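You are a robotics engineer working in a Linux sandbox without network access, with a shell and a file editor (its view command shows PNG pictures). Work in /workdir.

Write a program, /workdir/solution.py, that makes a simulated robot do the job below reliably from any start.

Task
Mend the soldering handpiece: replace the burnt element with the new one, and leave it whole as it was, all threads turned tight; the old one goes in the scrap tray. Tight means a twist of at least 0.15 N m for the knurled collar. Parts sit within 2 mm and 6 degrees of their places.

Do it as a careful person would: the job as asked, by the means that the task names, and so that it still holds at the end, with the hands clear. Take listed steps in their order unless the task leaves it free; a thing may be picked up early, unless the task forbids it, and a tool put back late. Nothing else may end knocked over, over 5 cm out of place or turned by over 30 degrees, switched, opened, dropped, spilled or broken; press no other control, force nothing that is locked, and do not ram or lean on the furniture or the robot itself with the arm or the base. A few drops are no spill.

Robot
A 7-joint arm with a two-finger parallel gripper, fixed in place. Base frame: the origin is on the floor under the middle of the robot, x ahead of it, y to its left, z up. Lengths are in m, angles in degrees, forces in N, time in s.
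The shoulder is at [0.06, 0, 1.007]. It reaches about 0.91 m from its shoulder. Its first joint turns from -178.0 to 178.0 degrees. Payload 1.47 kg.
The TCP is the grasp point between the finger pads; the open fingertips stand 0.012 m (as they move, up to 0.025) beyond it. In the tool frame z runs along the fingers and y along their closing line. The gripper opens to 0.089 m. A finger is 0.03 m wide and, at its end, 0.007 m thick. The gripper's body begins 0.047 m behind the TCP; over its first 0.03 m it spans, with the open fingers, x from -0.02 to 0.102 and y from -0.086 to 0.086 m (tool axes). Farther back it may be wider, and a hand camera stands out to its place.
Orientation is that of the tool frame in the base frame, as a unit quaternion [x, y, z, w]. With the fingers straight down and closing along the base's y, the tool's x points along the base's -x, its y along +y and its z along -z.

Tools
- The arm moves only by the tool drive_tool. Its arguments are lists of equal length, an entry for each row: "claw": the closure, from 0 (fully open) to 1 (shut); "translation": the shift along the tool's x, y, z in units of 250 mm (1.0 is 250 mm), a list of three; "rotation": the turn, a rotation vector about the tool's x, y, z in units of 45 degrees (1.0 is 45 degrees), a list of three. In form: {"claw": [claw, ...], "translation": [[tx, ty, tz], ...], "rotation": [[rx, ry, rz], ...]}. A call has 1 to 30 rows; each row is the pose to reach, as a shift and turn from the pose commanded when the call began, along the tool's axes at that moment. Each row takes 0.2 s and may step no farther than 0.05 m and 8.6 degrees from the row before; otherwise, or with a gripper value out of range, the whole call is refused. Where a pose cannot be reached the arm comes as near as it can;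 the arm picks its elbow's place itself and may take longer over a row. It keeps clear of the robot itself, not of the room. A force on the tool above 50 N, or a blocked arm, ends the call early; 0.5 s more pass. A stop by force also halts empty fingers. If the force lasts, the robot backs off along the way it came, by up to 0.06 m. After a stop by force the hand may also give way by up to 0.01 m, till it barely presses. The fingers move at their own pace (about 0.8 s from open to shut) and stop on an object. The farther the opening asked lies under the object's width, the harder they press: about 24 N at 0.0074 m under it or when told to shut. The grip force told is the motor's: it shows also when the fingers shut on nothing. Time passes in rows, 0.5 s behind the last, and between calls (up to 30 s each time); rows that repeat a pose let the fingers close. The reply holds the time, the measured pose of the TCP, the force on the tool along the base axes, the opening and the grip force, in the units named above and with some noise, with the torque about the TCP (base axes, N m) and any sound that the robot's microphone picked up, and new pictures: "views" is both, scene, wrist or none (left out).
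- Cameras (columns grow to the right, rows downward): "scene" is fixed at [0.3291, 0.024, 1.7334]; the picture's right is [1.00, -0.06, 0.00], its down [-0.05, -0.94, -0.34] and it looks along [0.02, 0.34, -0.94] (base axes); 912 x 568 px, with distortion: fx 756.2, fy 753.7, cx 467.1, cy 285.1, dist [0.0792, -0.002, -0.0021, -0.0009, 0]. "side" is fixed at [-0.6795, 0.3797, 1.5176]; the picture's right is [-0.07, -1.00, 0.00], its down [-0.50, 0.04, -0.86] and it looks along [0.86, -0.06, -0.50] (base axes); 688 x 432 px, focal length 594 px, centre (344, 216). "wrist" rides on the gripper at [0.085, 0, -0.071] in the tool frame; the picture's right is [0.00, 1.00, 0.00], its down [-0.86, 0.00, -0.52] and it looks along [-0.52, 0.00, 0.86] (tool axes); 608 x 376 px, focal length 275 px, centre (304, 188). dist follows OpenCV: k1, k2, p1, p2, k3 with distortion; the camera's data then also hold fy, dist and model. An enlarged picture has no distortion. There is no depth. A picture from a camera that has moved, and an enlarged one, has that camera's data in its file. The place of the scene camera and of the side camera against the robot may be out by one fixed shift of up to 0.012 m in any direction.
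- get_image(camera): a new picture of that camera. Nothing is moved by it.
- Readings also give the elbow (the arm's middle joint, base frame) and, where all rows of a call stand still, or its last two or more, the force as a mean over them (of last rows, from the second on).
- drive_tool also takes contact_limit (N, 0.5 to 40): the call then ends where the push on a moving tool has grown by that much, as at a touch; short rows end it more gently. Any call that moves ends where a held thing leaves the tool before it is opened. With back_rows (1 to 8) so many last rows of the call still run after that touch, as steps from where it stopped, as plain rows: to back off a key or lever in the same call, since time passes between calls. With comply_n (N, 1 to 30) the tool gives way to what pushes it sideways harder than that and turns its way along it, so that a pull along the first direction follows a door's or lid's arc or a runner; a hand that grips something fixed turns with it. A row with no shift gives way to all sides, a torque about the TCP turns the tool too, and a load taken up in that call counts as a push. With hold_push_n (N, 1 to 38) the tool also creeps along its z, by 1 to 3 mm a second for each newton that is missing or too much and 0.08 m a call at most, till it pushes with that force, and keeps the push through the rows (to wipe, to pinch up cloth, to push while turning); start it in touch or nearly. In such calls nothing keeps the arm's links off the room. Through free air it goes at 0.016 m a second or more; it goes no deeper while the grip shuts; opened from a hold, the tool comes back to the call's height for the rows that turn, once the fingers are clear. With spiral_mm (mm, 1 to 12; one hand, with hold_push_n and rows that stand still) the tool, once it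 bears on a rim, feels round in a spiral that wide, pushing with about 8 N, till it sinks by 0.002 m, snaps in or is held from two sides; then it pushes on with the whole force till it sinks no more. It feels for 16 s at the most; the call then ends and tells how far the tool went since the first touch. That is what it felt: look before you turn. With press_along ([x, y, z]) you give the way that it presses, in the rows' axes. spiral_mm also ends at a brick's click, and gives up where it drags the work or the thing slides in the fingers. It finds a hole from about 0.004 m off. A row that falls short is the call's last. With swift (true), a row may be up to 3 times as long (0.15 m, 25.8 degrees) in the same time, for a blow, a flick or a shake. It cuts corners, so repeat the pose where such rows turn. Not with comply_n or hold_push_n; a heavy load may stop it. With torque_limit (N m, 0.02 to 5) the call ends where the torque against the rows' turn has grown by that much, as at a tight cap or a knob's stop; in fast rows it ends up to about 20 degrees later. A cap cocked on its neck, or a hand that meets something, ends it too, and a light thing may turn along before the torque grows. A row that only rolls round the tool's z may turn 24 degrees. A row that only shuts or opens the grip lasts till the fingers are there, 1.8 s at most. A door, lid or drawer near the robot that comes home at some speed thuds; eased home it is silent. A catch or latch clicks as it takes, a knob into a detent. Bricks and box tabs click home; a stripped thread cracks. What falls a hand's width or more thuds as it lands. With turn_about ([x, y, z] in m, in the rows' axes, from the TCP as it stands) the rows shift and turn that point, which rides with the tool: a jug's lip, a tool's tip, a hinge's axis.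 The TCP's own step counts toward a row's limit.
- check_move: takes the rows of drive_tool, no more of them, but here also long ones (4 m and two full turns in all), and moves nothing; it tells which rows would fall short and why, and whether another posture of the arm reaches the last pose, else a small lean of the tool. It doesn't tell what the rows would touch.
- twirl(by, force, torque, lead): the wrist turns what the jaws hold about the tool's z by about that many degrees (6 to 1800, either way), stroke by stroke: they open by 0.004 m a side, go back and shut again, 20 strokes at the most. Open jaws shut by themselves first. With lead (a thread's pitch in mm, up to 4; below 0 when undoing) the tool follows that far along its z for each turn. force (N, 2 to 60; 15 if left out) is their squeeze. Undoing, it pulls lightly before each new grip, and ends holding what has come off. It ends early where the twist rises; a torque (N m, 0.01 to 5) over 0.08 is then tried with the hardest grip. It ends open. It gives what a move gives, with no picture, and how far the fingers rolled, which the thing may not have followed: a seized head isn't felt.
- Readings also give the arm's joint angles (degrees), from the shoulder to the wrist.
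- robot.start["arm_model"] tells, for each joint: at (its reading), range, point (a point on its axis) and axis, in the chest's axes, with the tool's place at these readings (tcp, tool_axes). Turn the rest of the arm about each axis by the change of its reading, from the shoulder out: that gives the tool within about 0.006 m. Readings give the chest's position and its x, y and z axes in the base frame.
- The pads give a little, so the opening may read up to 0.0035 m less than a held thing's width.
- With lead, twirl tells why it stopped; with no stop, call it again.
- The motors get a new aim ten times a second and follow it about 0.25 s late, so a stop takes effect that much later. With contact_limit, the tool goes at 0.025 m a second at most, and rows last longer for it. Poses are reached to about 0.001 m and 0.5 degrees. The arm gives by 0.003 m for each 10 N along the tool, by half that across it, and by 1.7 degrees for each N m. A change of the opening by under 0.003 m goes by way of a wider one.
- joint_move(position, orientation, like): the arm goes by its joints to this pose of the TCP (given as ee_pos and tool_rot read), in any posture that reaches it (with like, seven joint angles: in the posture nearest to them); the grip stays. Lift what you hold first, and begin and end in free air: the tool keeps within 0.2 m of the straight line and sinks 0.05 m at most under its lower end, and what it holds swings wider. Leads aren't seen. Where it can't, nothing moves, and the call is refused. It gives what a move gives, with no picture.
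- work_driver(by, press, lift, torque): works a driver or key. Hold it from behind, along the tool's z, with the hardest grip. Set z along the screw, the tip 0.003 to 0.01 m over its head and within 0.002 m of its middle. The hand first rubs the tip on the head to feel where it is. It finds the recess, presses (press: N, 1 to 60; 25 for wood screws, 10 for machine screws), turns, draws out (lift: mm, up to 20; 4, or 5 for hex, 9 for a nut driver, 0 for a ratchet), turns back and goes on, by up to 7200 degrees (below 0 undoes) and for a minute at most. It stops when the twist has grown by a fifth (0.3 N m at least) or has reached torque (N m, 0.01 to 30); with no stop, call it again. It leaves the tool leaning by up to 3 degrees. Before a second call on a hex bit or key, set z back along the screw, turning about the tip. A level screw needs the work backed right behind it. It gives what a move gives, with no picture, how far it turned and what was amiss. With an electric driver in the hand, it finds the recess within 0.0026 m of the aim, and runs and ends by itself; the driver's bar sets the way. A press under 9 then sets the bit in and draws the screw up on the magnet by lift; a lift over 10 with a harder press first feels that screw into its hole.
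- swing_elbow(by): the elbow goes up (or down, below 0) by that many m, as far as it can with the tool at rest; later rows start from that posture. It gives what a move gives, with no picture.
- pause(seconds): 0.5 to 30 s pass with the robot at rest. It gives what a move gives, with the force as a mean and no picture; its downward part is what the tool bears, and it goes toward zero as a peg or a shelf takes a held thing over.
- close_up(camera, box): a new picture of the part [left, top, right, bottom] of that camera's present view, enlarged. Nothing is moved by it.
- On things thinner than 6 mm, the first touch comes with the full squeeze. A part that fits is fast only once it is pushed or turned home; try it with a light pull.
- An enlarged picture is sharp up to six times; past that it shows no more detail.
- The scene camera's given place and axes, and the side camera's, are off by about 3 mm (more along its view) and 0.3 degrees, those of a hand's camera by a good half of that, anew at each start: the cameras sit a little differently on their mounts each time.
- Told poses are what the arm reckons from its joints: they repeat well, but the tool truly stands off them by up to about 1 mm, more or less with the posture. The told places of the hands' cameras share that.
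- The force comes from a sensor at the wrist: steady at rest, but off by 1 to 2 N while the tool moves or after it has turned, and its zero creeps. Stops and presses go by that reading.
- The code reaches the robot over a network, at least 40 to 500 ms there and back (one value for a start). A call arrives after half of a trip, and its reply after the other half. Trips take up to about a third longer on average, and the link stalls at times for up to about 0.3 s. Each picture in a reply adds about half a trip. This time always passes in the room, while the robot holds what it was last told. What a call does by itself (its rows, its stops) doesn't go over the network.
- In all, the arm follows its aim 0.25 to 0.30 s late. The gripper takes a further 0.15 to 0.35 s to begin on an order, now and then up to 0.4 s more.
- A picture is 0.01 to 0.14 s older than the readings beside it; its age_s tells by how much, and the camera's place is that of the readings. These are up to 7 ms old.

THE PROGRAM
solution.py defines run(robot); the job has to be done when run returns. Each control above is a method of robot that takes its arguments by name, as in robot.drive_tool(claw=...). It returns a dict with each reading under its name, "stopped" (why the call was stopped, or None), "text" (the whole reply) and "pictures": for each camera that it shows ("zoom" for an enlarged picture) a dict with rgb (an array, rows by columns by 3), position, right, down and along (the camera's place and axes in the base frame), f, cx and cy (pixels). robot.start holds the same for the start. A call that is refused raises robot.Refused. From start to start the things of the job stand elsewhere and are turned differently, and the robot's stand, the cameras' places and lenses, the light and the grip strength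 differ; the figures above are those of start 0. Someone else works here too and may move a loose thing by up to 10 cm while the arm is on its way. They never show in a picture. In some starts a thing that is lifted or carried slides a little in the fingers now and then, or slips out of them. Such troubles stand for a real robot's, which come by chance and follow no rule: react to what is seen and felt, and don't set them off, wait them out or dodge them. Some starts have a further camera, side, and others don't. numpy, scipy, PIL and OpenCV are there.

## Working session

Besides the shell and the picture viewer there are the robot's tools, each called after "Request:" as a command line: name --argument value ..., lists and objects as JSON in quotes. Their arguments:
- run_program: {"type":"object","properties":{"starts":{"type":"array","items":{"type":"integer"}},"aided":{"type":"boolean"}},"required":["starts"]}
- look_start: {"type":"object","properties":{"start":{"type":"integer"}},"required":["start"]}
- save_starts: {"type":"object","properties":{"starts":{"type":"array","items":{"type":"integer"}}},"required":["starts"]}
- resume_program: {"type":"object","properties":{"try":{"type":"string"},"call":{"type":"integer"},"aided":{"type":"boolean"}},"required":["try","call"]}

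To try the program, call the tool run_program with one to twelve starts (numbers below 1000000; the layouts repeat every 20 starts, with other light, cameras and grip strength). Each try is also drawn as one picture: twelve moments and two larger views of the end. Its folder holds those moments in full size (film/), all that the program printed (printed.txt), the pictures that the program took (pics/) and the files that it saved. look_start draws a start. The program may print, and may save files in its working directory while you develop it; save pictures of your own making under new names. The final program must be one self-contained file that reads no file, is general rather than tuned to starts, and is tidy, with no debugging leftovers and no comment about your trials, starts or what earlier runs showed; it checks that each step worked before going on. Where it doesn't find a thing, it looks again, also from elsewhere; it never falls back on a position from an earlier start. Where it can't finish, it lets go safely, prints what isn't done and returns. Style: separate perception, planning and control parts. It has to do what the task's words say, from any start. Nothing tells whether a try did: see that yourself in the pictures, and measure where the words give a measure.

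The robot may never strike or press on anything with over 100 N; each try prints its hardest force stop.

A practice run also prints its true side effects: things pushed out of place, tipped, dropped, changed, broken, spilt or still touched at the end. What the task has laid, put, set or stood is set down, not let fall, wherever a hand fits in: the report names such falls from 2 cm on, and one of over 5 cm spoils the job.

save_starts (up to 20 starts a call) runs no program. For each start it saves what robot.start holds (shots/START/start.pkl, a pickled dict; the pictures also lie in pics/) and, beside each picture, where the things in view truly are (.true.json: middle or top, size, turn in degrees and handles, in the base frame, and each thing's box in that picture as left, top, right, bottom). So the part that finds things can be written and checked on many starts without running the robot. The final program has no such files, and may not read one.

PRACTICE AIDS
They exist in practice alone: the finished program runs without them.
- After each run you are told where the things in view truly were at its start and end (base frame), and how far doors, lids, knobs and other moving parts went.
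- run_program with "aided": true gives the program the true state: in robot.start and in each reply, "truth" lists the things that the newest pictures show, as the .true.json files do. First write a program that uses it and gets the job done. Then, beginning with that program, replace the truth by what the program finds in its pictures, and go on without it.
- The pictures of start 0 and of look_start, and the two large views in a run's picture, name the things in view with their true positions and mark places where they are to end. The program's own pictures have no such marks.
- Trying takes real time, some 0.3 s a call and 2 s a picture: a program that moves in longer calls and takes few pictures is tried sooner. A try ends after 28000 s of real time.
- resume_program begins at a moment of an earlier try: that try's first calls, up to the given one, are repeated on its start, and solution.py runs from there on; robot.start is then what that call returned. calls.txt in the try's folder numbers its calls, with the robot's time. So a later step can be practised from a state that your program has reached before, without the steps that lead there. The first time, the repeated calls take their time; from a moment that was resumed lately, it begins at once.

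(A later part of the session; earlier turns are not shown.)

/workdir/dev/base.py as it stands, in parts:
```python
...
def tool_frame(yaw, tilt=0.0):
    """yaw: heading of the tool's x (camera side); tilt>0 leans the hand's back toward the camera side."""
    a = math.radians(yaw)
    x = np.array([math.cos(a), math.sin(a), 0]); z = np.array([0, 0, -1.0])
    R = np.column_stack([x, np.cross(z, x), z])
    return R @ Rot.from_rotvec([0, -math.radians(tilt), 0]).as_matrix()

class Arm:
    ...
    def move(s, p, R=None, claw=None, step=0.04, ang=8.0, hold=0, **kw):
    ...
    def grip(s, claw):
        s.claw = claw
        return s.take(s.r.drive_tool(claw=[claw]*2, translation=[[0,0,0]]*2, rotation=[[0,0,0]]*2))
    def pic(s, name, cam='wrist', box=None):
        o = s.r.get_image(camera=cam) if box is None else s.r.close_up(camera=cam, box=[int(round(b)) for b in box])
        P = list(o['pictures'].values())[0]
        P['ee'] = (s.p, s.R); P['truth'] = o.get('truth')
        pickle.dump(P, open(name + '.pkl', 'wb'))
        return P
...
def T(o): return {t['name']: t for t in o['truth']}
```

Request:
run_program --starts '[0]' --aided true

```text
start 0: the program ran to its end; ended at 8 s after 14 calls; force stops 0; side effects: none; picture: runs/002_start0/film.png
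truly, at the start (base frame, m): copper soldering bit middle [0.428, 0.371, 0.91], turned -45.0 degrees; steel barrel middle [0.428, 0.371, 0.885], turned -45.0 degrees; new element middle [0.232, 0.402, 0.787], turned -52.0 degrees; knurled collar middle [0.428, 0.371, 0.853], turned -45.0 degrees; scrap top [0.523, 0.28, 0.744], turned -14.0 degrees; black peg rest middle [0.295, 0.451, 0.756], turned -52.0 degrees
truly, at the end (base frame, m): copper soldering bit middle [0.428, 0.371, 0.91], turned -45.0 degrees; steel barrel middle [0.428, 0.371, 0.885], turned -45.0 degrees; new element middle [0.232, 0.402, 0.787], turned -52.0 degrees; knurled collar middle [0.428, 0.371, 0.853], turned -45.0 degrees; scrap top [0.523, 0.28, 0.744], turned -14.0 degrees; black peg rest middle [0.295, 0.451, 0.756], turned -52.0 degrees; leaflet middle [0.636, 0.479, 0.873], turned -46.0 degrees; scrap tray middle [0.523, 0.28, 0.754], turned -14.0 degrees
op': [0.523, 0.28, 0.744], 'size': [0.084, 0.124], 'yaw': -14.0}, {'name': 'black peg rest', 'centre': [0.295, 0.451, 0.756], 'size': [0.06, 0.22, 0.032], 'yaw': -52.0, 'tilt': 0, 'foot_top_z': [0.74, 0.772]}, {'name': 'scrap tray', 'centre': [0.523, 0.28, 0.754], 'size': [0.09, 0.13, 0.028], 'yaw': -14.0, 'tilt': 0, 'foot_top_z': [0.74, 0.768]}, {'name': 'leaflet', 'centre': [0.636, 0.479, 0.873], 'size': [0.42, 0.193, 0.265], 'yaw': -46.0, 'tilt': 0, 'foot_top_z': [0.74, 1.005]}]}
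{'position': array([0.214 , 0.371 , 1.0273]), 'right': array([2.5e-03, 1.0e+00, 1.0e-04]), 'down': array([ 0.4051, -0.0011,  0.9143]), 'along': array([ 0.9143, -0.0022, -0.4051]), 'f': 573.5, 'cx': 301.9, 'cy': 350.9, 'age_s': 0.098, 'rgb': (376, 608, 3), 'ee': (array([0.324 , 0.3708, 1.0179]), array([[-8.20021058e-01,  5.99929808e-04,  5.72333037e-01],
       [-5.99929808e-04,  9.99998000e-01, -1.90777679e-03],
       [-5.72333037e-01, -1.90777679e-03, -8.20019058e-01]])), 'truth': [{'name': 'copper soldering bit', 'centre': [0.428, 0.371, 0.91], 'size': [0.01, 0.01, 0.056], 'yaw': -45.0, 'tilt': 0, 'foot_top_z': [0.882, 0.938]}, {'name': 'steel barrel', 'centre': [0.428, 0.371, 0.885], 'size': [0.018, 0.018, 0.066], 'yaw': -45.0, 'tilt': 0, 'foot_top_z': [0.852, 0.918]}, {'name': 'new element', 'centre': [0.232, 0.402, 0.787], 'size': [0.009, 0.009, 0.07], 'yaw': -52.0, 'tilt': 0, 'foot_top_z': [0.752, 0.822]}, {'name': 'knurled collar', 'centre': [0.428, 0.371, 0.853], 'size': [0.028, 0.028, 0.016], 'yaw': -45.0, 'tilt': 0, 'foot_top_z': [0.845, 0.861]}, {'name': 'scrap', 'top': [0.523, 0.28, 0.744], 'size': [0.084, 0.124], 'yaw': -14.0}, {'name': 'black peg rest', 'centre': [0.295, 0.451, 0.756], 'size': [0.06, 0.22, 0.032], 'yaw': -52.0, 'tilt': 0, 'foot_top_z': [0.74, 0.772]}, {'name': 'scrap tray', 'centre': [0.523, 0.28, 0.754], 'size': [0.09, 0.13, 0.028], 'yaw': -14.0, 'tilt': 0, 'foot_top_z': [0.74, 0.768]}, {'name': 'leaflet', 'centre': [0.636, 0.479, 0.873], 'size': [0.42, 0.193, 0.265], 'yaw': -46.0, 'tilt': 0, 'foot_top_z': [0.74, 1.005]}]}
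time_s: 6.5
ee_pos: [0.2397, 0.5221, 0.9204]
tool_rot: [0.426, 0.867, -0.113, 0.233]
contact_force: [-0.2, 0.4, -0.1]
moment: [-0.05, -0.03, 0.0]
width: 0.0887
finger_force: 0.0
joint angles: [76.8, 35.0, 5.2, 76.8, -24.2, 90.3, -41.4]
elbow: [0.1031, 0.2059, 1.2172]
joints allow a turn about the tool's z of: [230.0, -140.0]
chest position: [-0.0001, 0.0, 1.0069]
chest axes: [[1.0, 0.0, 0.0], [0.0, 1.0, 0.0], [0.0, 0.0, 1.0]]
```

```bash
cd /workdir && ls -R runs/002_start0 | head -70; cat runs/002_start0/calls.txt | cut -c1-200; cut -c1-250 runs/002_start0/printed.txt | sed -n 2,16p
cat > dev/mont.py <<'EOF'
import sys,pickle,cv2,numpy as np,os
out,cols=sys.argv[1],int(sys.argv[2]); sc=float(os.environ.get('SC',1))
ims=[]
for f in sys.argv[3:]:
    im=pickle.load(open(f,'rb'))['rgb'][:,:,::-1].copy() if f.endswith('pkl') else cv2.imread(f)
    im=cv2.resize(im,(int(608*sc),int(376*sc)),interpolation=cv2.INTER_AREA if sc<=1 else cv2.INTER_CUBIC)
    g=float(os.environ.get('G',1)); im=(255*(im/255.)**g).astype(np.uint8)
    cv2.putText(im,'/'.join(f.split('/')[-2:])[-32:],(3,14),0,.45,(0,255,255),1); ims.append(im)
while len(ims)%cols: ims.append(ims[0]*0)
cv2.imwrite(out,np.vstack([np.hstack(ims[i:i+cols]) for i in range(0,len(ims),cols)]))
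EOF
R=runs/002_start0; python3 dev/mont.py m.png 3 $R/leaf1.pkl $R/leaf2.pkl $R/h[0-3].pkl $R/r[0-3].pkl $R/s0.pkl
```

```text
runs/002_start0:
calls.txt
film
film.png
h0.pkl
h1.pkl
h2.pkl
h3.pkl
leaf.pkl
leaf1.pkl
leaf2.pkl
pics
printed.txt
r0.pkl
r1.pkl
r2.pkl
r3.pkl
s0.pkl
solution.py

runs/002_start0/film:
00_0s.png
01_0s.png
02_0s.png
03_6s.png
04_6s.png
05_6s.png
06_6s.png
07_6s.png
08_6s.png
09_8s.png
10_8s.png
11_8s.png

runs/002_start0/pics:
000_scene.json
000_scene.png
000_side.json
000_side.png
000_wrist.json
000_wrist.png
001_zoom.json
001_zoom.png
002_zoom.json
002_zoom.png
003_zoom.json
003_zoom.png
005_wrist.json
005_wrist.png
006_zoom.json
006_zoom.png
007_zoom.json
007_zoom.png
008_zoom.json
008_zoom.png
011_wrist.json
011_wrist.png
012_zoom.json
012_zoom.png
013_zoom.json
013_zoom.png
014_zoom.json
014_zoom.png
015_side.json
015_side.png
1 0.2 s close_up
2 0.5 s close_up
3 0.8 s close_up
4 3.0 s drive_tool
5 3.2 s get_image
6 3.5 s close_up
7 3.8 s close_up
8 4.2 s close_up
9 6.5 s drive_tool
10 6.7 s get_image
11 7.0 s close_up
12 7.3 s close_up
13 7.7 s close_up
14 8.0 s get_image
time_s: 3.0
ee_pos: [0.324, 0.3708, 1.0179]
tool_rot: [0.0, 0.954, -0.001, 0.3]
contact_force: [0.0, -0.3, 0.0]
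moment: [0.02, 0.0, 0.02]
width: 0.0887
finger_force: 0.1
joint angles: [66.2, -14.3, 1.4, 131.0, -39.4, 55.7, -91.8]
elbow: [0.0499, -0.019, 1.3042]
joints allow a turn about the tool's z of: [270.0, -80.0]
chest position: [-0.0001, 0.0, 1.0069]
chest axes: [[1.0, 0.0, 0.0], [0.0, 1.0, 0.0], [0.0, 0.0, 1.0]]
{'position': array([0.214 , 0.371 , 1.0273]), 'right': array([2.4e-03, 1.0e+00, 1.0e-04]), 'down': array([ 0.405 , -0.001 ,  0.9143]), 'along': array([ 0.9143, -0.0022, -0.405 ]), 'f': 555.0, 'cx': 302.0, 'cy': 337.6, 'age_s': 0.107, 'rgb': (376, 608
       [-5.99929808e-04,  9.99998000e-01, -1.90777679e-03],
       [-5.72333037e-01, -1.90777679e-03, -8.20019058e-01]])), 'truth': [{'name': 'copper soldering bit', 'centre': [0.428, 0.371, 0.91], 'size': [0.01, 0.01, 0.056], 'yaw': -45.0, 'tilt': 0, 'foot_top_z': [0.882, 0.938]}, {'name': 'steel barrel', 'c
```

View /workdir/m.png

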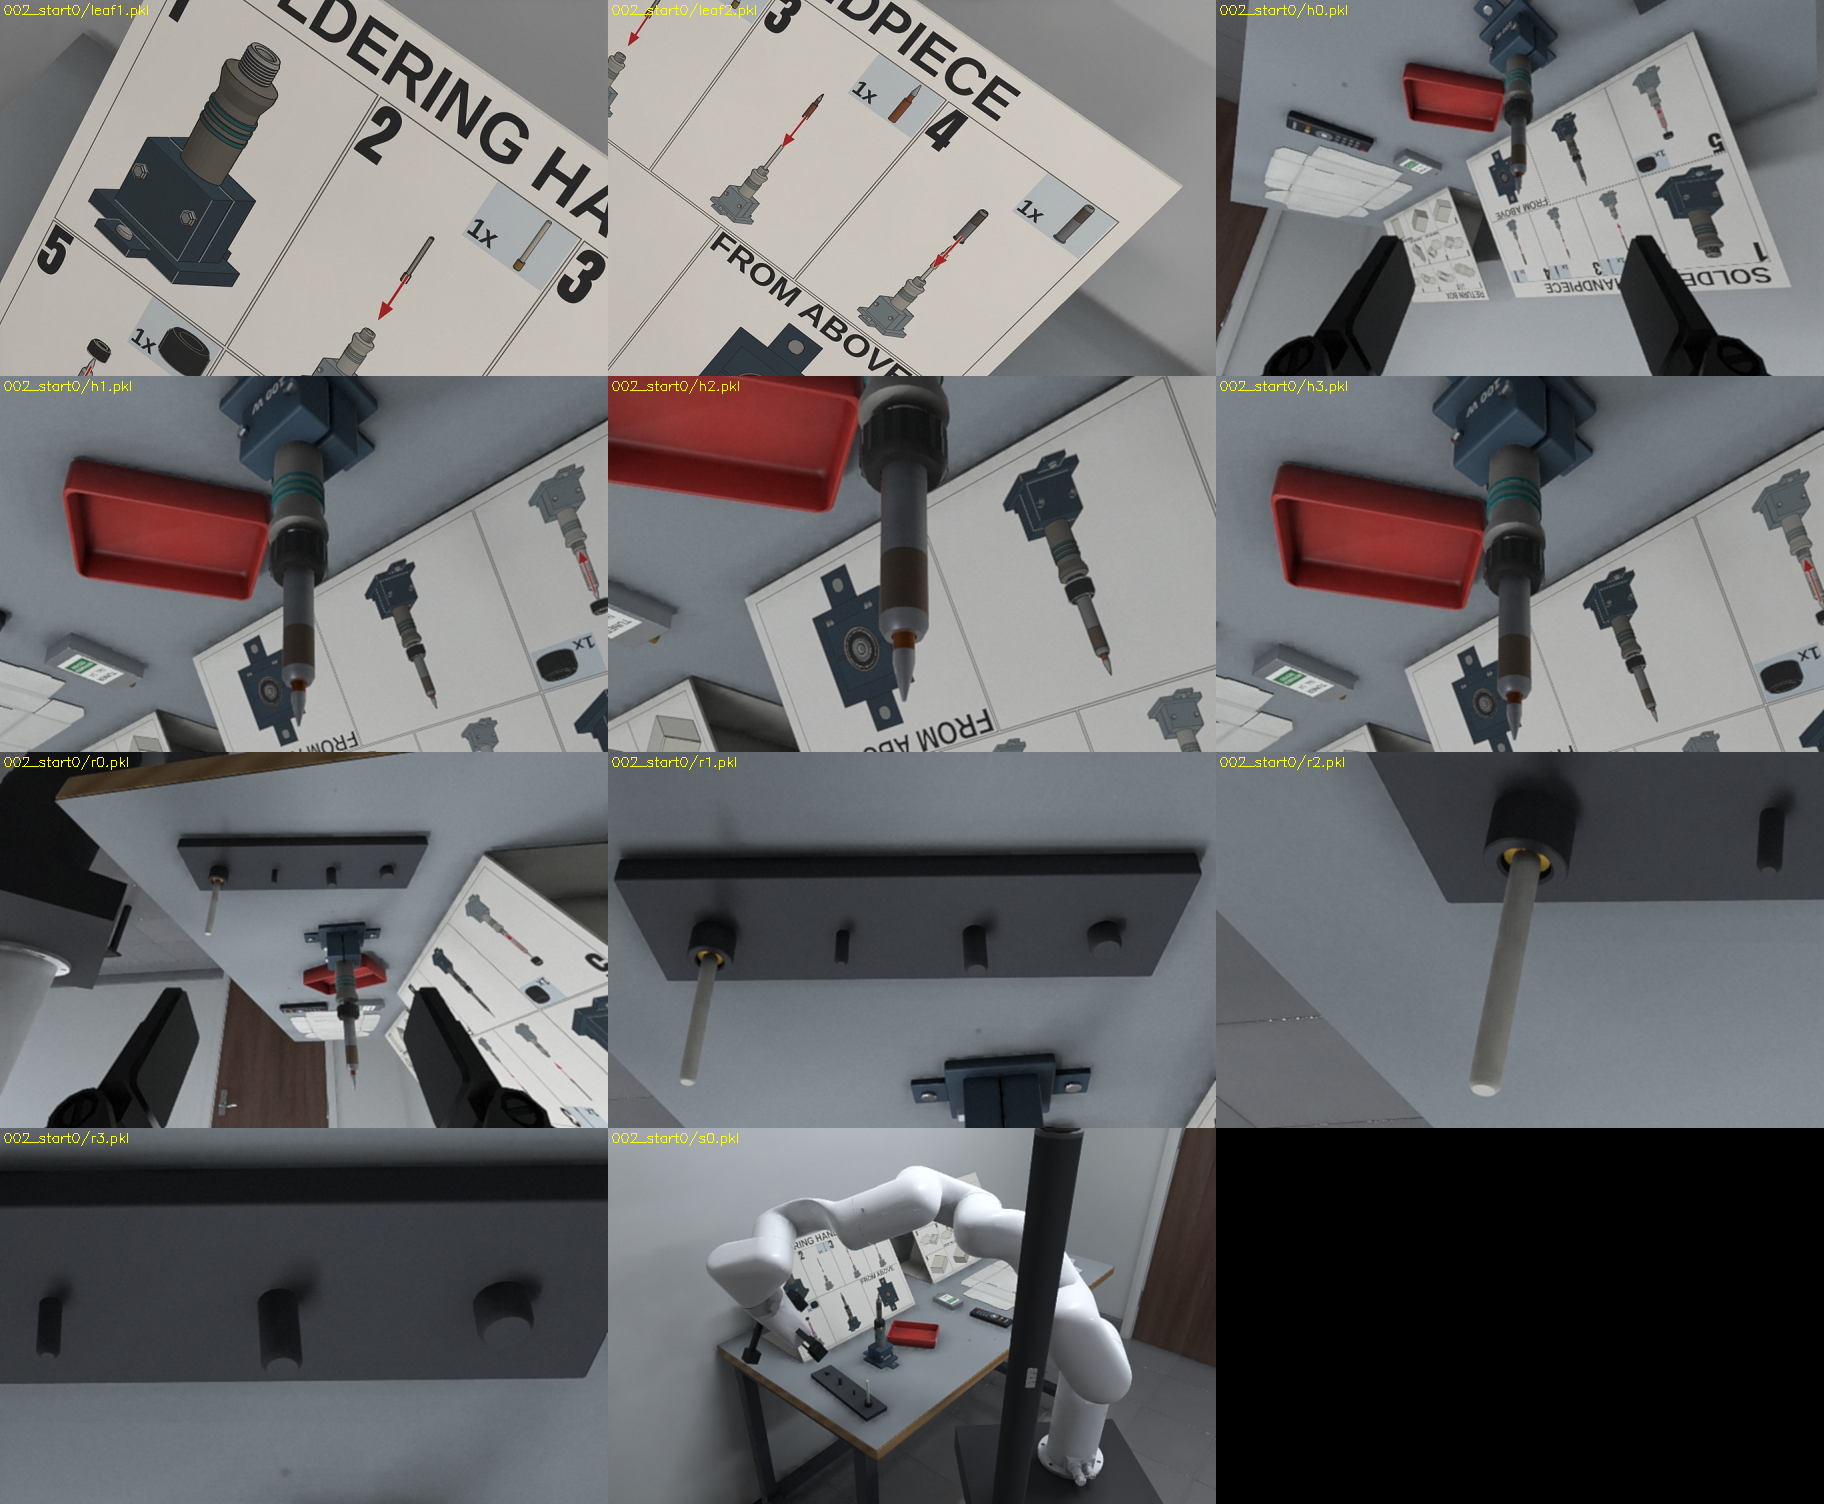

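```bash
cd /workdir && cat > dev/e2.py <<'EOF'
def run(robot):
    a = Arm(robot); t = T(robot.start)
    H = np.array(t['knurled collar']['centre'])
    R = tool_frame(135)
    a.move([0.36, 0.26, 1.0], R)
    a.move([0.36, 0.26, 0.78], R)
    for c in (0, 0.3, 0.55, 0.68, 0.85, 0.93, 1.0):
        a.grip(c)
        o = a.move([0.36, 0.26, 0.745], R, contact_limit=3, step=0.0012)
        print(c, o['width'], o['ee_pos'], o['contact_force'], o['stopped'])
        if c == 1: print(o['text'])
        a.move([0.36, 0.26, 0.775], R)
        if c in (0.68, 0.93): a.pic('f%d' % (c * 100))
    a.move([0.36, 0.26, 1.0], R, claw=0.5)
    a.move([H[0], H[1], 1.0], R)
    a.move([H[0], H[1], 0.9], R)
    o = a.move([H[0], H[1], 0.87], R, contact_limit=2.5, step=0.001)
    print(o['text'])
    a.pic('w'); a.pic('s', 'side', [250, 150, 370, 260]); a.pic('c', 'scene', [440, 150, 620, 300])
    a.move([H[0], H[1], 1.0], R)
EOF
cat dev/base.py dev/e2.py > solution.py
```

```text
(no output)
```

Request:
run_program --starts '[0]' --aided true

```text
start 0: the program ran to its end; ended at 59 s after 33 calls; force stops 0; side effects: none; picture: runs/003_start0/film.png
truly, at the start (base frame, m): copper soldering bit middle [0.428, 0.371, 0.91], turned -45.0 degrees; steel barrel middle [0.428, 0.371, 0.885], turned -45.0 degrees; new element middle [0.232, 0.402, 0.787], turned -52.0 degrees; knurled collar middle [0.428, 0.371, 0.853], turned -45.0 degrees; scrap top [0.523, 0.28, 0.744], turned -14.0 degrees; black peg rest middle [0.295, 0.451, 0.756], turned -52.0 degrees
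truly, at the end (base frame, m): copper soldering bit middle [0.428, 0.371, 0.91], turned -45.0 degrees; steel barrel middle [0.428, 0.371, 0.885], turned -45.0 degrees; new element middle [0.232, 0.402, 0.787], turned -52.0 degrees; knurled collar middle [0.428, 0.371, 0.853], turned -45.0 degrees; scrap top [0.523, 0.28, 0.744], turned -14.0 degrees; scrap tray middle [0.523, 0.28, 0.754], turned -14.0 degrees; leaflet middle [0.636, 0.479, 0.873], turned -46.0 degrees; black peg rest middle [0.295, 0.451, 0.756], turned -52.0 degrees; repaired tuner middle [0.72, 0.164, 0.749], turned -50.0 degrees; remote control middle [0.608, 0.049, 0.748], turned -41.0 degrees
truly, parts that move: white return box inner wall turns from 90 (shut) to 0 (open) degrees: -0 at the start, -0 to -0 on the way, -0 at the end
n row 26: the force on the tool changed by as much as was asked; the commanded pose now lies on the row's line, as far along as the tool got
0.3 0.0619 [0.3597, 0.2604, 0.7605] [0.1, 0.0, 0.3] stopped in row 15: the force on the tool changed by as much as was asked; the commanded pose now lies on the row's line, as far along as the tool got
0.55 0.04 [0.3597, 0.2595, 0.7642] [0.1, 0.0, 0.2] stopped in row 11: the force on the tool changed by as much as was asked; the commanded pose now lies on the row's line, as far along as the tool got
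0.68 0.0281 [0.3604, 0.2598, 0.7649] [-0.1, -0.2, 0.3] stopped in row 11: the force on the tool changed by as much as was asked; the commanded pose now lies on the row's line, as far along as the tool got
0.85 0.0128 [0.3599, 0.2605, 0.7652] [-0.1, 0.2, 0.6] stopped in row 11: the force on the tool changed by as much as was asked; the commanded pose now lies on the row's line, as far along as the tool got
0.93 0.0059 [0.3605, 0.2598, 0.7648] [-0.1, 0.1, 0.5] stopped in row 11: the force on the tool changed by as much as was asked; the commanded pose now lies on the row's line, as far along as the tool got
1.0 0.0 [0.3597, 0.2606, 0.7643] [0.2, 0.1, 0.5] stopped in row 11: the force on the tool changed by as much as was asked; the commanded pose now lies on the row's line, as far along as the tool got
time_s: 46.8
ee_pos: [0.3597, 0.2606, 0.7643]
tool_rot: [0.385, 0.923, 0.001, 0.0]
contact_force: [0.2, 0.1, 0.5]
moment: [-0.01, 0.04, 0.01]
width: 0.0
finger_force: 19.6
joint angles: [56.5, 10.4, -14.7, 144.3, 6.0, 25.7, -98.1]
elbow: [0.1279, 0.0792, 1.286]
joints allow a turn about the tool's z of: [310.0, -80.0]
chest position: [-0.0001, 0.0, 1.0069]
chest axes: [[1.0, 0.0, 0.0], [0.0, 1.0, 0.0], [0.0, 0.0, 1.0]]
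stopped in row 11: the force on the tool changed by as much as was asked; the commanded pose now lies on the row's line, as far along as the tool got
time_s: 56.2
ee_pos: [0.4284, 0.371, 0.8912]
tool_rot: [0.384, 0.923, 0.0, 0.001]
contact_force: [0.1, 0.0, 0.7]
moment: [0.0, 0.01, 0.01]
width: 0.0448
finger_force: 0.0
joint angles: [57.8, 14.9, -13.4, 111.6, 4.1, 53.9, -92.5]
elbow: [0.1371, 0.099, 1.277]
joints allow a turn about the tool's z of: [300.0, -80.0]
chest position: [-0.0001, 0.0, 1.0069]
chest axes: [[1.0, 0.0, 0.0], [0.0, 1.0, 0.0], [0.0, 0.0, 1.0]]
stopped in row 13: the force on the tool changed by as much as was asked; the commanded pose now lies on the row's line, as far along as the tool got
```

```bash
cd /workdir && cat > dev/geo.py <<'EOF'
import pickle, numpy as np, cv2
def load(f): return pickle.load(open(f,'rb'))
def proj(P,X):
    d=np.asarray(X)-P['position']; z=d@P['along']
    return np.stack([P['cx']+P['f']*(d@P['right'])/z, P['cy']+P['f']*(d@P['down'])/z],-1)
def ray(P,u,v):
    return P['along']+P['right']*(u-P['cx'])/P['f']+P['down']*(v-P['cy'])/P['f']
def onz(P,u,v,z):
    r=ray(P,u,v); return P['position']+r*(z-P['position'][2])/r[2]
EOF
python3 -c "
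import sys; sys.path.insert(0,'dev')
from geo import *
R='runs/002_start0/'
c=np.array([.295,.451,0]); a=np.radians(38); ax=np.array([[np.cos(a),np.sin(a),0],[-np.sin(a),np.cos(a),0]])
def f(P,u,v,z): return np.round(1000*ax@(onz(P,u,v,z)-c),1)
P=load(R+'r1.pkl')
for n,u,v in [('c',6,128),('c',593,123),('c',544,224),('c',59,228)]: print(n,f(P,u,v,.752))
print('eltop',f(P,80,330,.822))
for z in (.762,.764,.766,.768): print('cup',z,f(P,101,207,z))
P=load(R+'r3.pkl')
for n,u,v in [('bit',48,231),('bar',282,241),('col',507,206)]:
  for z in (.758,.760,.762,.764,.766,.768,.77,.772): print(n,z,f(P,u,v,z))
print(f(P,37,200,.76),f(P,62,200,.76),f(P,259,200,.76),f(P,301,200,.76),f(P,474,185,.756),f(P,535,185,.756))
"
R=runs/003_start0; python3 dev/mont.py m.png 2 $R/f68.pkl $R/f93.pkl $R/w.pkl $R/s.pkl
```

```text
c [-110.3   29. ]
c [107.4  30.3]
c [108.  -27.4]
c [-110.2  -29. ]
eltop [-80.   -0.2]
cup 0.762 [-82.5  -3.5]
cup 0.764 [-81.5  -1.2]
cup 0.766 [-80.6   1.1]
cup 0.768 [-79.6   3.4]
bit 0.758 [-29.5 -12.3]
bit 0.76 [-29.2 -10. ]
bit 0.762 [-28.8  -7.6]
bit 0.764 [-28.5  -5.3]
bit 0.766 [-28.2  -2.9]
bit 0.768 [-27.8  -0.6]
bit 0.77 [-27.5   1.8]
bit 0.772 [-27.1   4.1]
bar 0.758 [ 28.1 -16.3]
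bar 0.76 [ 27.8 -14. ]
bar 0.762 [ 27.5 -11.6]
bar 0.764 [27.2 -9.2]
bar 0.766 [26.9 -6.8]
bar 0.768 [26.6 -4.4]
bar 0.77 [26.3 -2. ]
bar 0.772 [26.   0.4]
col 0.758 [80.6 -3.9]
col 0.76 [79.7 -1.6]
col 0.762 [78.8  0.6]
col 0.764 [77.9  2.9]
col 0.766 [77.   5.1]
col 0.768 [76.1  7.4]
col 0.77 [75.3  9.6]
col 0.772 [74.4 11.9]
[-30.6   1. ] [-24.8   0.9] [21.2  0.7] [31.   0.7] [71.8  1.1] [86.1  1.1]
```

View /workdir/m.png

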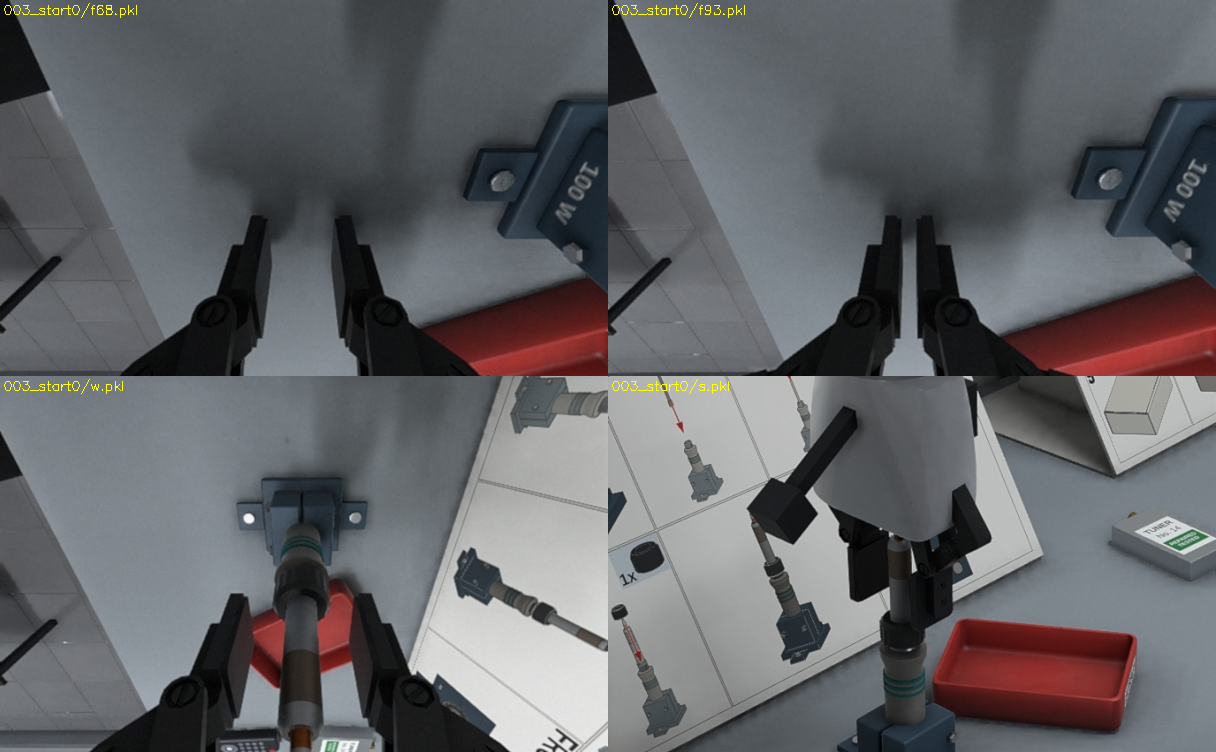

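```bash
cd /workdir && cat > dev/base.py <<'EOF'
import math, pickle
import numpy as np, cv2
from scipy.spatial.transform import Rotation as Rot
np.set_printoptions(precision=4, suppress=True, linewidth=200)
UP = np.array([0, 0, 1.0])
def tool_frame(yaw, tilt=0.0):
    a = math.radians(yaw)
    x = np.array([math.cos(a), math.sin(a), 0]); z = np.array([0, 0, -1.0])
    R = np.column_stack([x, np.cross(z, x), z])
    return R @ Rot.from_rotvec([0, -math.radians(tilt), 0]).as_matrix()
def claw_for(w): return float(np.interp(w, [0, .0059, .0128, .0281, .04, .0448, .0619, .0887], [1, .93, .85, .68, .55, .5, .3, 0]))
TIP = np.array([0, 0, 0.025])
class Arm:
    def __init__(s, robot):
        s.r = robot; s.take(robot.start); s.cp, s.cR = s.p.copy(), s.R.copy()
        s.claw = 1.0 if s.o['finger_force'] > 5 else claw_for(s.o['width'])
    def take(s, o):
        s.o = o
        s.p = np.array(o['ee_pos']); s.R = Rot.from_quat(o['tool_rot']).as_matrix()
        return o
    def rows(s, poses, **kw):
        for k in range(0, len(poses), 30):
            ch = poses[k:k + 30]
            o = s.take(s.r.drive_tool(claw=[s.claw] * len(ch), translation=[list(s.cR.T @ (p - s.cp) / .25) for p, R in ch],
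                       rotation=[list(Rot.from_matrix(s.cR.T @ R).as_rotvec() / (math.pi / 4)) for p, R in ch], **kw))
            if o['stopped'] or 'hold_push_n' in kw or 'comply_n' in kw:
                s.cp, s.cR = s.p.copy(), s.R.copy(); break
            s.cp, s.cR = ch[-1]
        return o
    def move(s, p, R=None, w=None, step=0.04, ang=8.0, hold=0, **kw):
        R = s.cR if R is None else R
        if w is not None: s.claw = claw_for(w)
        p0, R0 = s.cp, s.cR
        t = np.array(p) - p0; rv = Rot.from_matrix(R0.T @ R).as_rotvec()
        n = max(1, math.ceil(np.linalg.norm(t) / step), math.ceil(np.degrees(np.linalg.norm(rv)) / ang))
        fr = [min(1, (i + 1) / n) for i in range(n + hold)]
        o = s.rows([(p0 + t * f, R0 @ Rot.from_rotvec(rv * f).as_matrix()) for f in fr], **kw)
        if o['stopped'] and 'contact_limit' in kw:
            s.cp = p0 + t * ((s.p - p0) @ t) / (t @ t); s.cR = R
        return o
    def tip(s, X, R=None, **kw):
        R = s.cR if R is None else R
        return s.move(np.array(X) - R @ TIP, R, **kw)
    def turn(s, X, deg, dz=0, ang=8.0, **kw):
        n = math.ceil(abs(deg) / ang); X = np.array(X); ps = []
        for i in range(1, n + 1):
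            Q = Rot.from_rotvec(UP * math.radians(deg) * i / n).as_matrix()
            ps.append((X + Q @ (s.cp - X) + UP * dz * i / n, Q @ s.cR))
        return s.rows(ps, **kw)
    def grip(s, w):
        s.claw = claw_for(w)
        return s.rows([(s.cp, s.cR)] * 2)
    def say(s, tag):
        o = s.o; tip = s.p + s.R @ TIP
        extra = [l for l in o['text'].split('\n') if l.split(':')[0] not in ('time_s', 'ee_pos', 'tool_rot', 'contact_force', 'moment', 'width', 'finger_force', 'joint angles', 'elbow', 'chest position', 'chest axes', "joints allow a turn about the tool's z of")]
        print(tag, 't', o['time_s'], 'tip', tip, 'err', np.round((s.p - s.cp) * 1000, 1), np.round(np.degrees(Rot.from_matrix(s.R @ s.cR.T).as_rotvec()), 1), 'F', o['contact_force'], 'M', o['moment'], 'w', o['width'], o['finger_force'], 'q', [round(q) for q in o['joint angles']], *extra)
    def pic(s, name, cam='wrist', box=None):
        o = s.r.get_image(camera=cam) if box is None else s.r.close_up(camera=cam, box=[int(round(b)) for b in box])
        P = list(o['pictures'].values())[0]
        P['ee'] = (s.p, s.R); P['truth'] = o.get('truth')
        pickle.dump(P, open(name + '.pkl', 'wb'))
        print('   pic', name, [(t['name'], t['centre'], t['yaw'], t['tilt']) for t in (P['truth'] or []) if any(k in t['name'] for k in ('collar', 'barrel', 'bit', 'element'))])
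        return P
    def zoom(s, name, X, half=50):
        pc = s.p + s.R @ [0.085, 0, -0.071]
        d = s.R.T @ (np.array(X) - pc)
        z = d @ [-0.515, 0, 0.857]
        u = 304 + 274.6 * d[1] / z; v = 188 + 274.6 * (d @ [-0.857, 0, -0.515]) / z
        return s.pic(name, box=[max(0,u - half), max(0,v - half * 376 / 608), min(608,u + half), min(376,v + half * 376 / 608)])
    def side(s, name, X, half=60):
        P = s.r.start['pictures'].get('side') or s.r.get_image(camera='side')['pictures']['side']
        d = np.array(X) - P['position']; z = d @ P['along']
        u = P['cx'] + P['f'] * (d @ P['right']) / z; v = P['cy'] + P['f'] * (d @ P['down']) / z
        return s.pic(name, 'side', [u - half, v - half * .62, u + half, v + half * .62])
    def look_at(s, X, yaw, tilt, dist):
        R = tool_frame(yaw, tilt)
        ray = np.array([-0.3, 0, 0.954])
        return s.move(np.array(X) - R @ (np.array([0.085, 0, -0.071]) + dist * ray), R)
def T(o): return {t['name']: t for t in o['truth']}
def at(X, z): return np.array([X[0], X[1], z])
def radial(X): return math.degrees(math.atan2(X[1], X[0] - 0.06))
EOF
cat > dev/e3.py <<'EOF'
def run(robot):
    a = Arm(robot); t = T(robot.start)
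    H = np.array(t['knurled collar']['centre']); r = radial(H)
    a.tip(at(H, 1.02), tool_frame(r + 90), w=0.03); a.say('over')
    for y in (90, 0, -90):
        a.tip(at(H, 0.96), tool_frame(r + y), w=0.03); a.say('over')
        a.tip(at(H, 0.885), contact_limit=4); a.say('down')
        a.grip(0); a.say('grip')
        a.grip(0.03); a.say('open')
        a.tip(at(H, 0.96))
    a.tip(at(H, 0.96), tool_frame(r - 60, -30), w=0.042); a.say('lean')
    a.tip(at(H, 0.848), contact_limit=3); a.say('down')
    a.pic('w0'); a.side('s0', H)
    if a.o['stopped']: return
    for k in range(8):
        a.grip(0); a.say('grip')
        if k == 0:
            for j in range(4):
                a.turn(H, 5); a.say('turn5')
            a.turn(H, 100)
        else:
            a.turn(H, 120)
        a.say('turned')
        a.move(a.cp + UP * 0.002, hold=2); a.say('pull')
        a.move(a.cp - UP * 0.002)
        a.grip(0.04)
        a.turn(H, -120); a.say('back')
        a.side('s%d' % (k + 1), H)
EOF
cat dev/base.py dev/e3.py > solution.py
```

```text
(no output)
```

Request:
run_program --starts '[0]' --aided true

```text
start 0: the program ran to its end; ended at 160 s after 80 calls; force stops 0; side effects: none; picture: runs/004_start0/film.png
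truly, at the start (base frame, m): copper soldering bit middle [0.428, 0.371, 0.91], turned -45.0 degrees; steel barrel middle [0.428, 0.371, 0.885], turned -45.0 degrees; new element middle [0.232, 0.402, 0.787], turned -52.0 degrees; knurled collar middle [0.428, 0.371, 0.853], turned -45.0 degrees; scrap top [0.523, 0.28, 0.744], turned -14.0 degrees; black peg rest middle [0.295, 0.451, 0.756], turned -52.0 degrees
truly, at the end (base frame, m): copper soldering bit middle [0.428, 0.371, 0.91], turned -45.0 degrees; steel barrel middle [0.428, 0.371, 0.885], turned -45.0 degrees; new element middle [0.232, 0.402, 0.787], turned -52.0 degrees; knurled collar middle [0.428, 0.371, 0.857], turned -161.0 degrees; scrap top [0.523, 0.28, 0.744], turned -14.0 degrees; black peg rest middle [0.295, 0.451, 0.756], turned -52.0 degrees; scrap tray middle [0.523, 0.28, 0.754], turned -14.0 degrees; leaflet middle [0.636, 0.479, 0.873], turned -46.0 degrees; repaired tuner middle [0.72, 0.164, 0.749], turned -50.0 degrees; remote control middle [0.608, 0.049, 0.748], turned -41.0 degrees

pull t 125.3 tip [0.4292 0.3699 0.8481] err [ 1.1 -1.  -1.9] [-0.2 -0.1 -0.2] F [2.2, -1.7, -1.9] M [-0.14, 0.18, 0.01] w 0.0281 24.1 q [16, 12, 20, 125, 39, 40, -99] mean force: [1.82, -2.01, -1.73]
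back t 131.9 tip [0.4277 0.3719 0.8477] err [-0.3  0.8 -0.3] [-0.   0.1  0.2] F [0.2, 0.2, 0.2] M [-0.03, 0.03, -0.01] w 0.04 0.0 q [76, 12, -22, 125, -39, 39, 99]
   pic s6 [('copper soldering bit', [0.428, 0.371, 0.91], -45.0, 0), ('steel barrel', [0.428, 0.371, 0.885], -45.0, 0), ('new element', [0.232, 0.402, 0.787], -52.0, 0), ('knurled collar', [0.428, 0.371, 0.856], -42.0, 0)]
grip t 134.0 tip [0.4275 0.3709 0.8476] err [-0.5 -0.1 -0.4] [-0.1  0.1  0.1] F [-0.8, -1.9, 0.4] M [-0.08, 0.04, -0.06] w 0.0281 24.3 q [76, 12, -22, 125, -38, 39, 99] mean force: [-0.48, -0.84, 0.58]
turned t 137.8 tip [0.4291 0.3695 0.8486] err [ 1.  -1.3  0.6] [-0.3 -0.2 -0. ] F [-1.4, -4.5, 2.5] M [-0.09, 0.19, 0.04] w 0.0281 23.8 q [17, 12, 20, 125, 39, 40, -99]
pull t 139.2 tip [0.4291 0.3695 0.8485] err [ 1.  -1.3 -1.4] [-0.5 -0.2 -0.1] F [0.5, -3.8, -1.6] M [-0.11, 0.1, 0.03] w 0.0281 23.9 q [17, 12, 20, 125, 39, 40, -99] mean force: [0.44, -3.8, -1.53]
back t 146.1 tip [0.4279 0.3713 0.8477] err [-0.1  0.3 -0.3] [-0.1  0.1 -0. ] F [-0.1, 0.1, 0.4] M [-0.03, 0.02, -0.02] w 0.04 0.0 q [78, 12, -24, 125, -38, 39, 99]
   pic s7 [('copper soldering bit', [0.428, 0.371, 0.91], -45.0, 0), ('steel barrel', [0.428, 0.371, 0.885], -45.0, 0), ('new element', [0.232, 0.402, 0.787], -52.0, 0), ('knurled collar', [0.428, 0.371, 0.856], 78.0, 0)]
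grip t 148.0 tip [0.4277 0.3705 0.8477] err [-0.2 -0.4 -0.3] [-0.2  0.1 -0. ] F [-0.3, -1.7, 0.5] M [-0.06, 0.05, -0.03] w 0.0281 23.3 q [78, 12, -24, 125, -38, 39, 99] mean force: [-0.18, -0.8, 0.51]
turned t 151.8 tip [0.4291 0.3697 0.8484] err [ 1.1 -1.2  0.4] [-0.1 -0.2  0.2] F [0.6, -3.3, 1.9] M [-0.08, 0.17, 0.03] w 0.0281 24.3 q [16, 12, 20, 125, 39, 40, -100]
pull t 153.2 tip [0.4291 0.3697 0.8484] err [ 1.1 -1.2 -1.6] [-0.2 -0.1  0.2] F [2.2, -2.3, -2.0] M [-0.08, 0.15, 0.01] w 0.0281 23.5 q [16, 12, 20, 125, 39, 40, -100] mean force: [2.13, -2.14, -2.04]
back t 159.6 tip [0.4284 0.3715 0.8467] err [ 0.4  0.5 -1.4] [-0.1 -0.  -0. ] F [0.4, 0.0, 0.4] M [0.01, 0.08, 0.0] w 0.04 0.1 q [78, 13, -24, 125, -38, 39, 99]
   pic s8 [('copper soldering bit', [0.428, 0.371, 0.91], -45.0, 0), ('steel barrel', [0.428, 0.371, 0.885], -45.0, 0), ('new element', [0.232, 0.402, 0.787], -52.0, 0), ('knurled collar', [0.428, 0.371, 0.857], -161.0, 0)]
```

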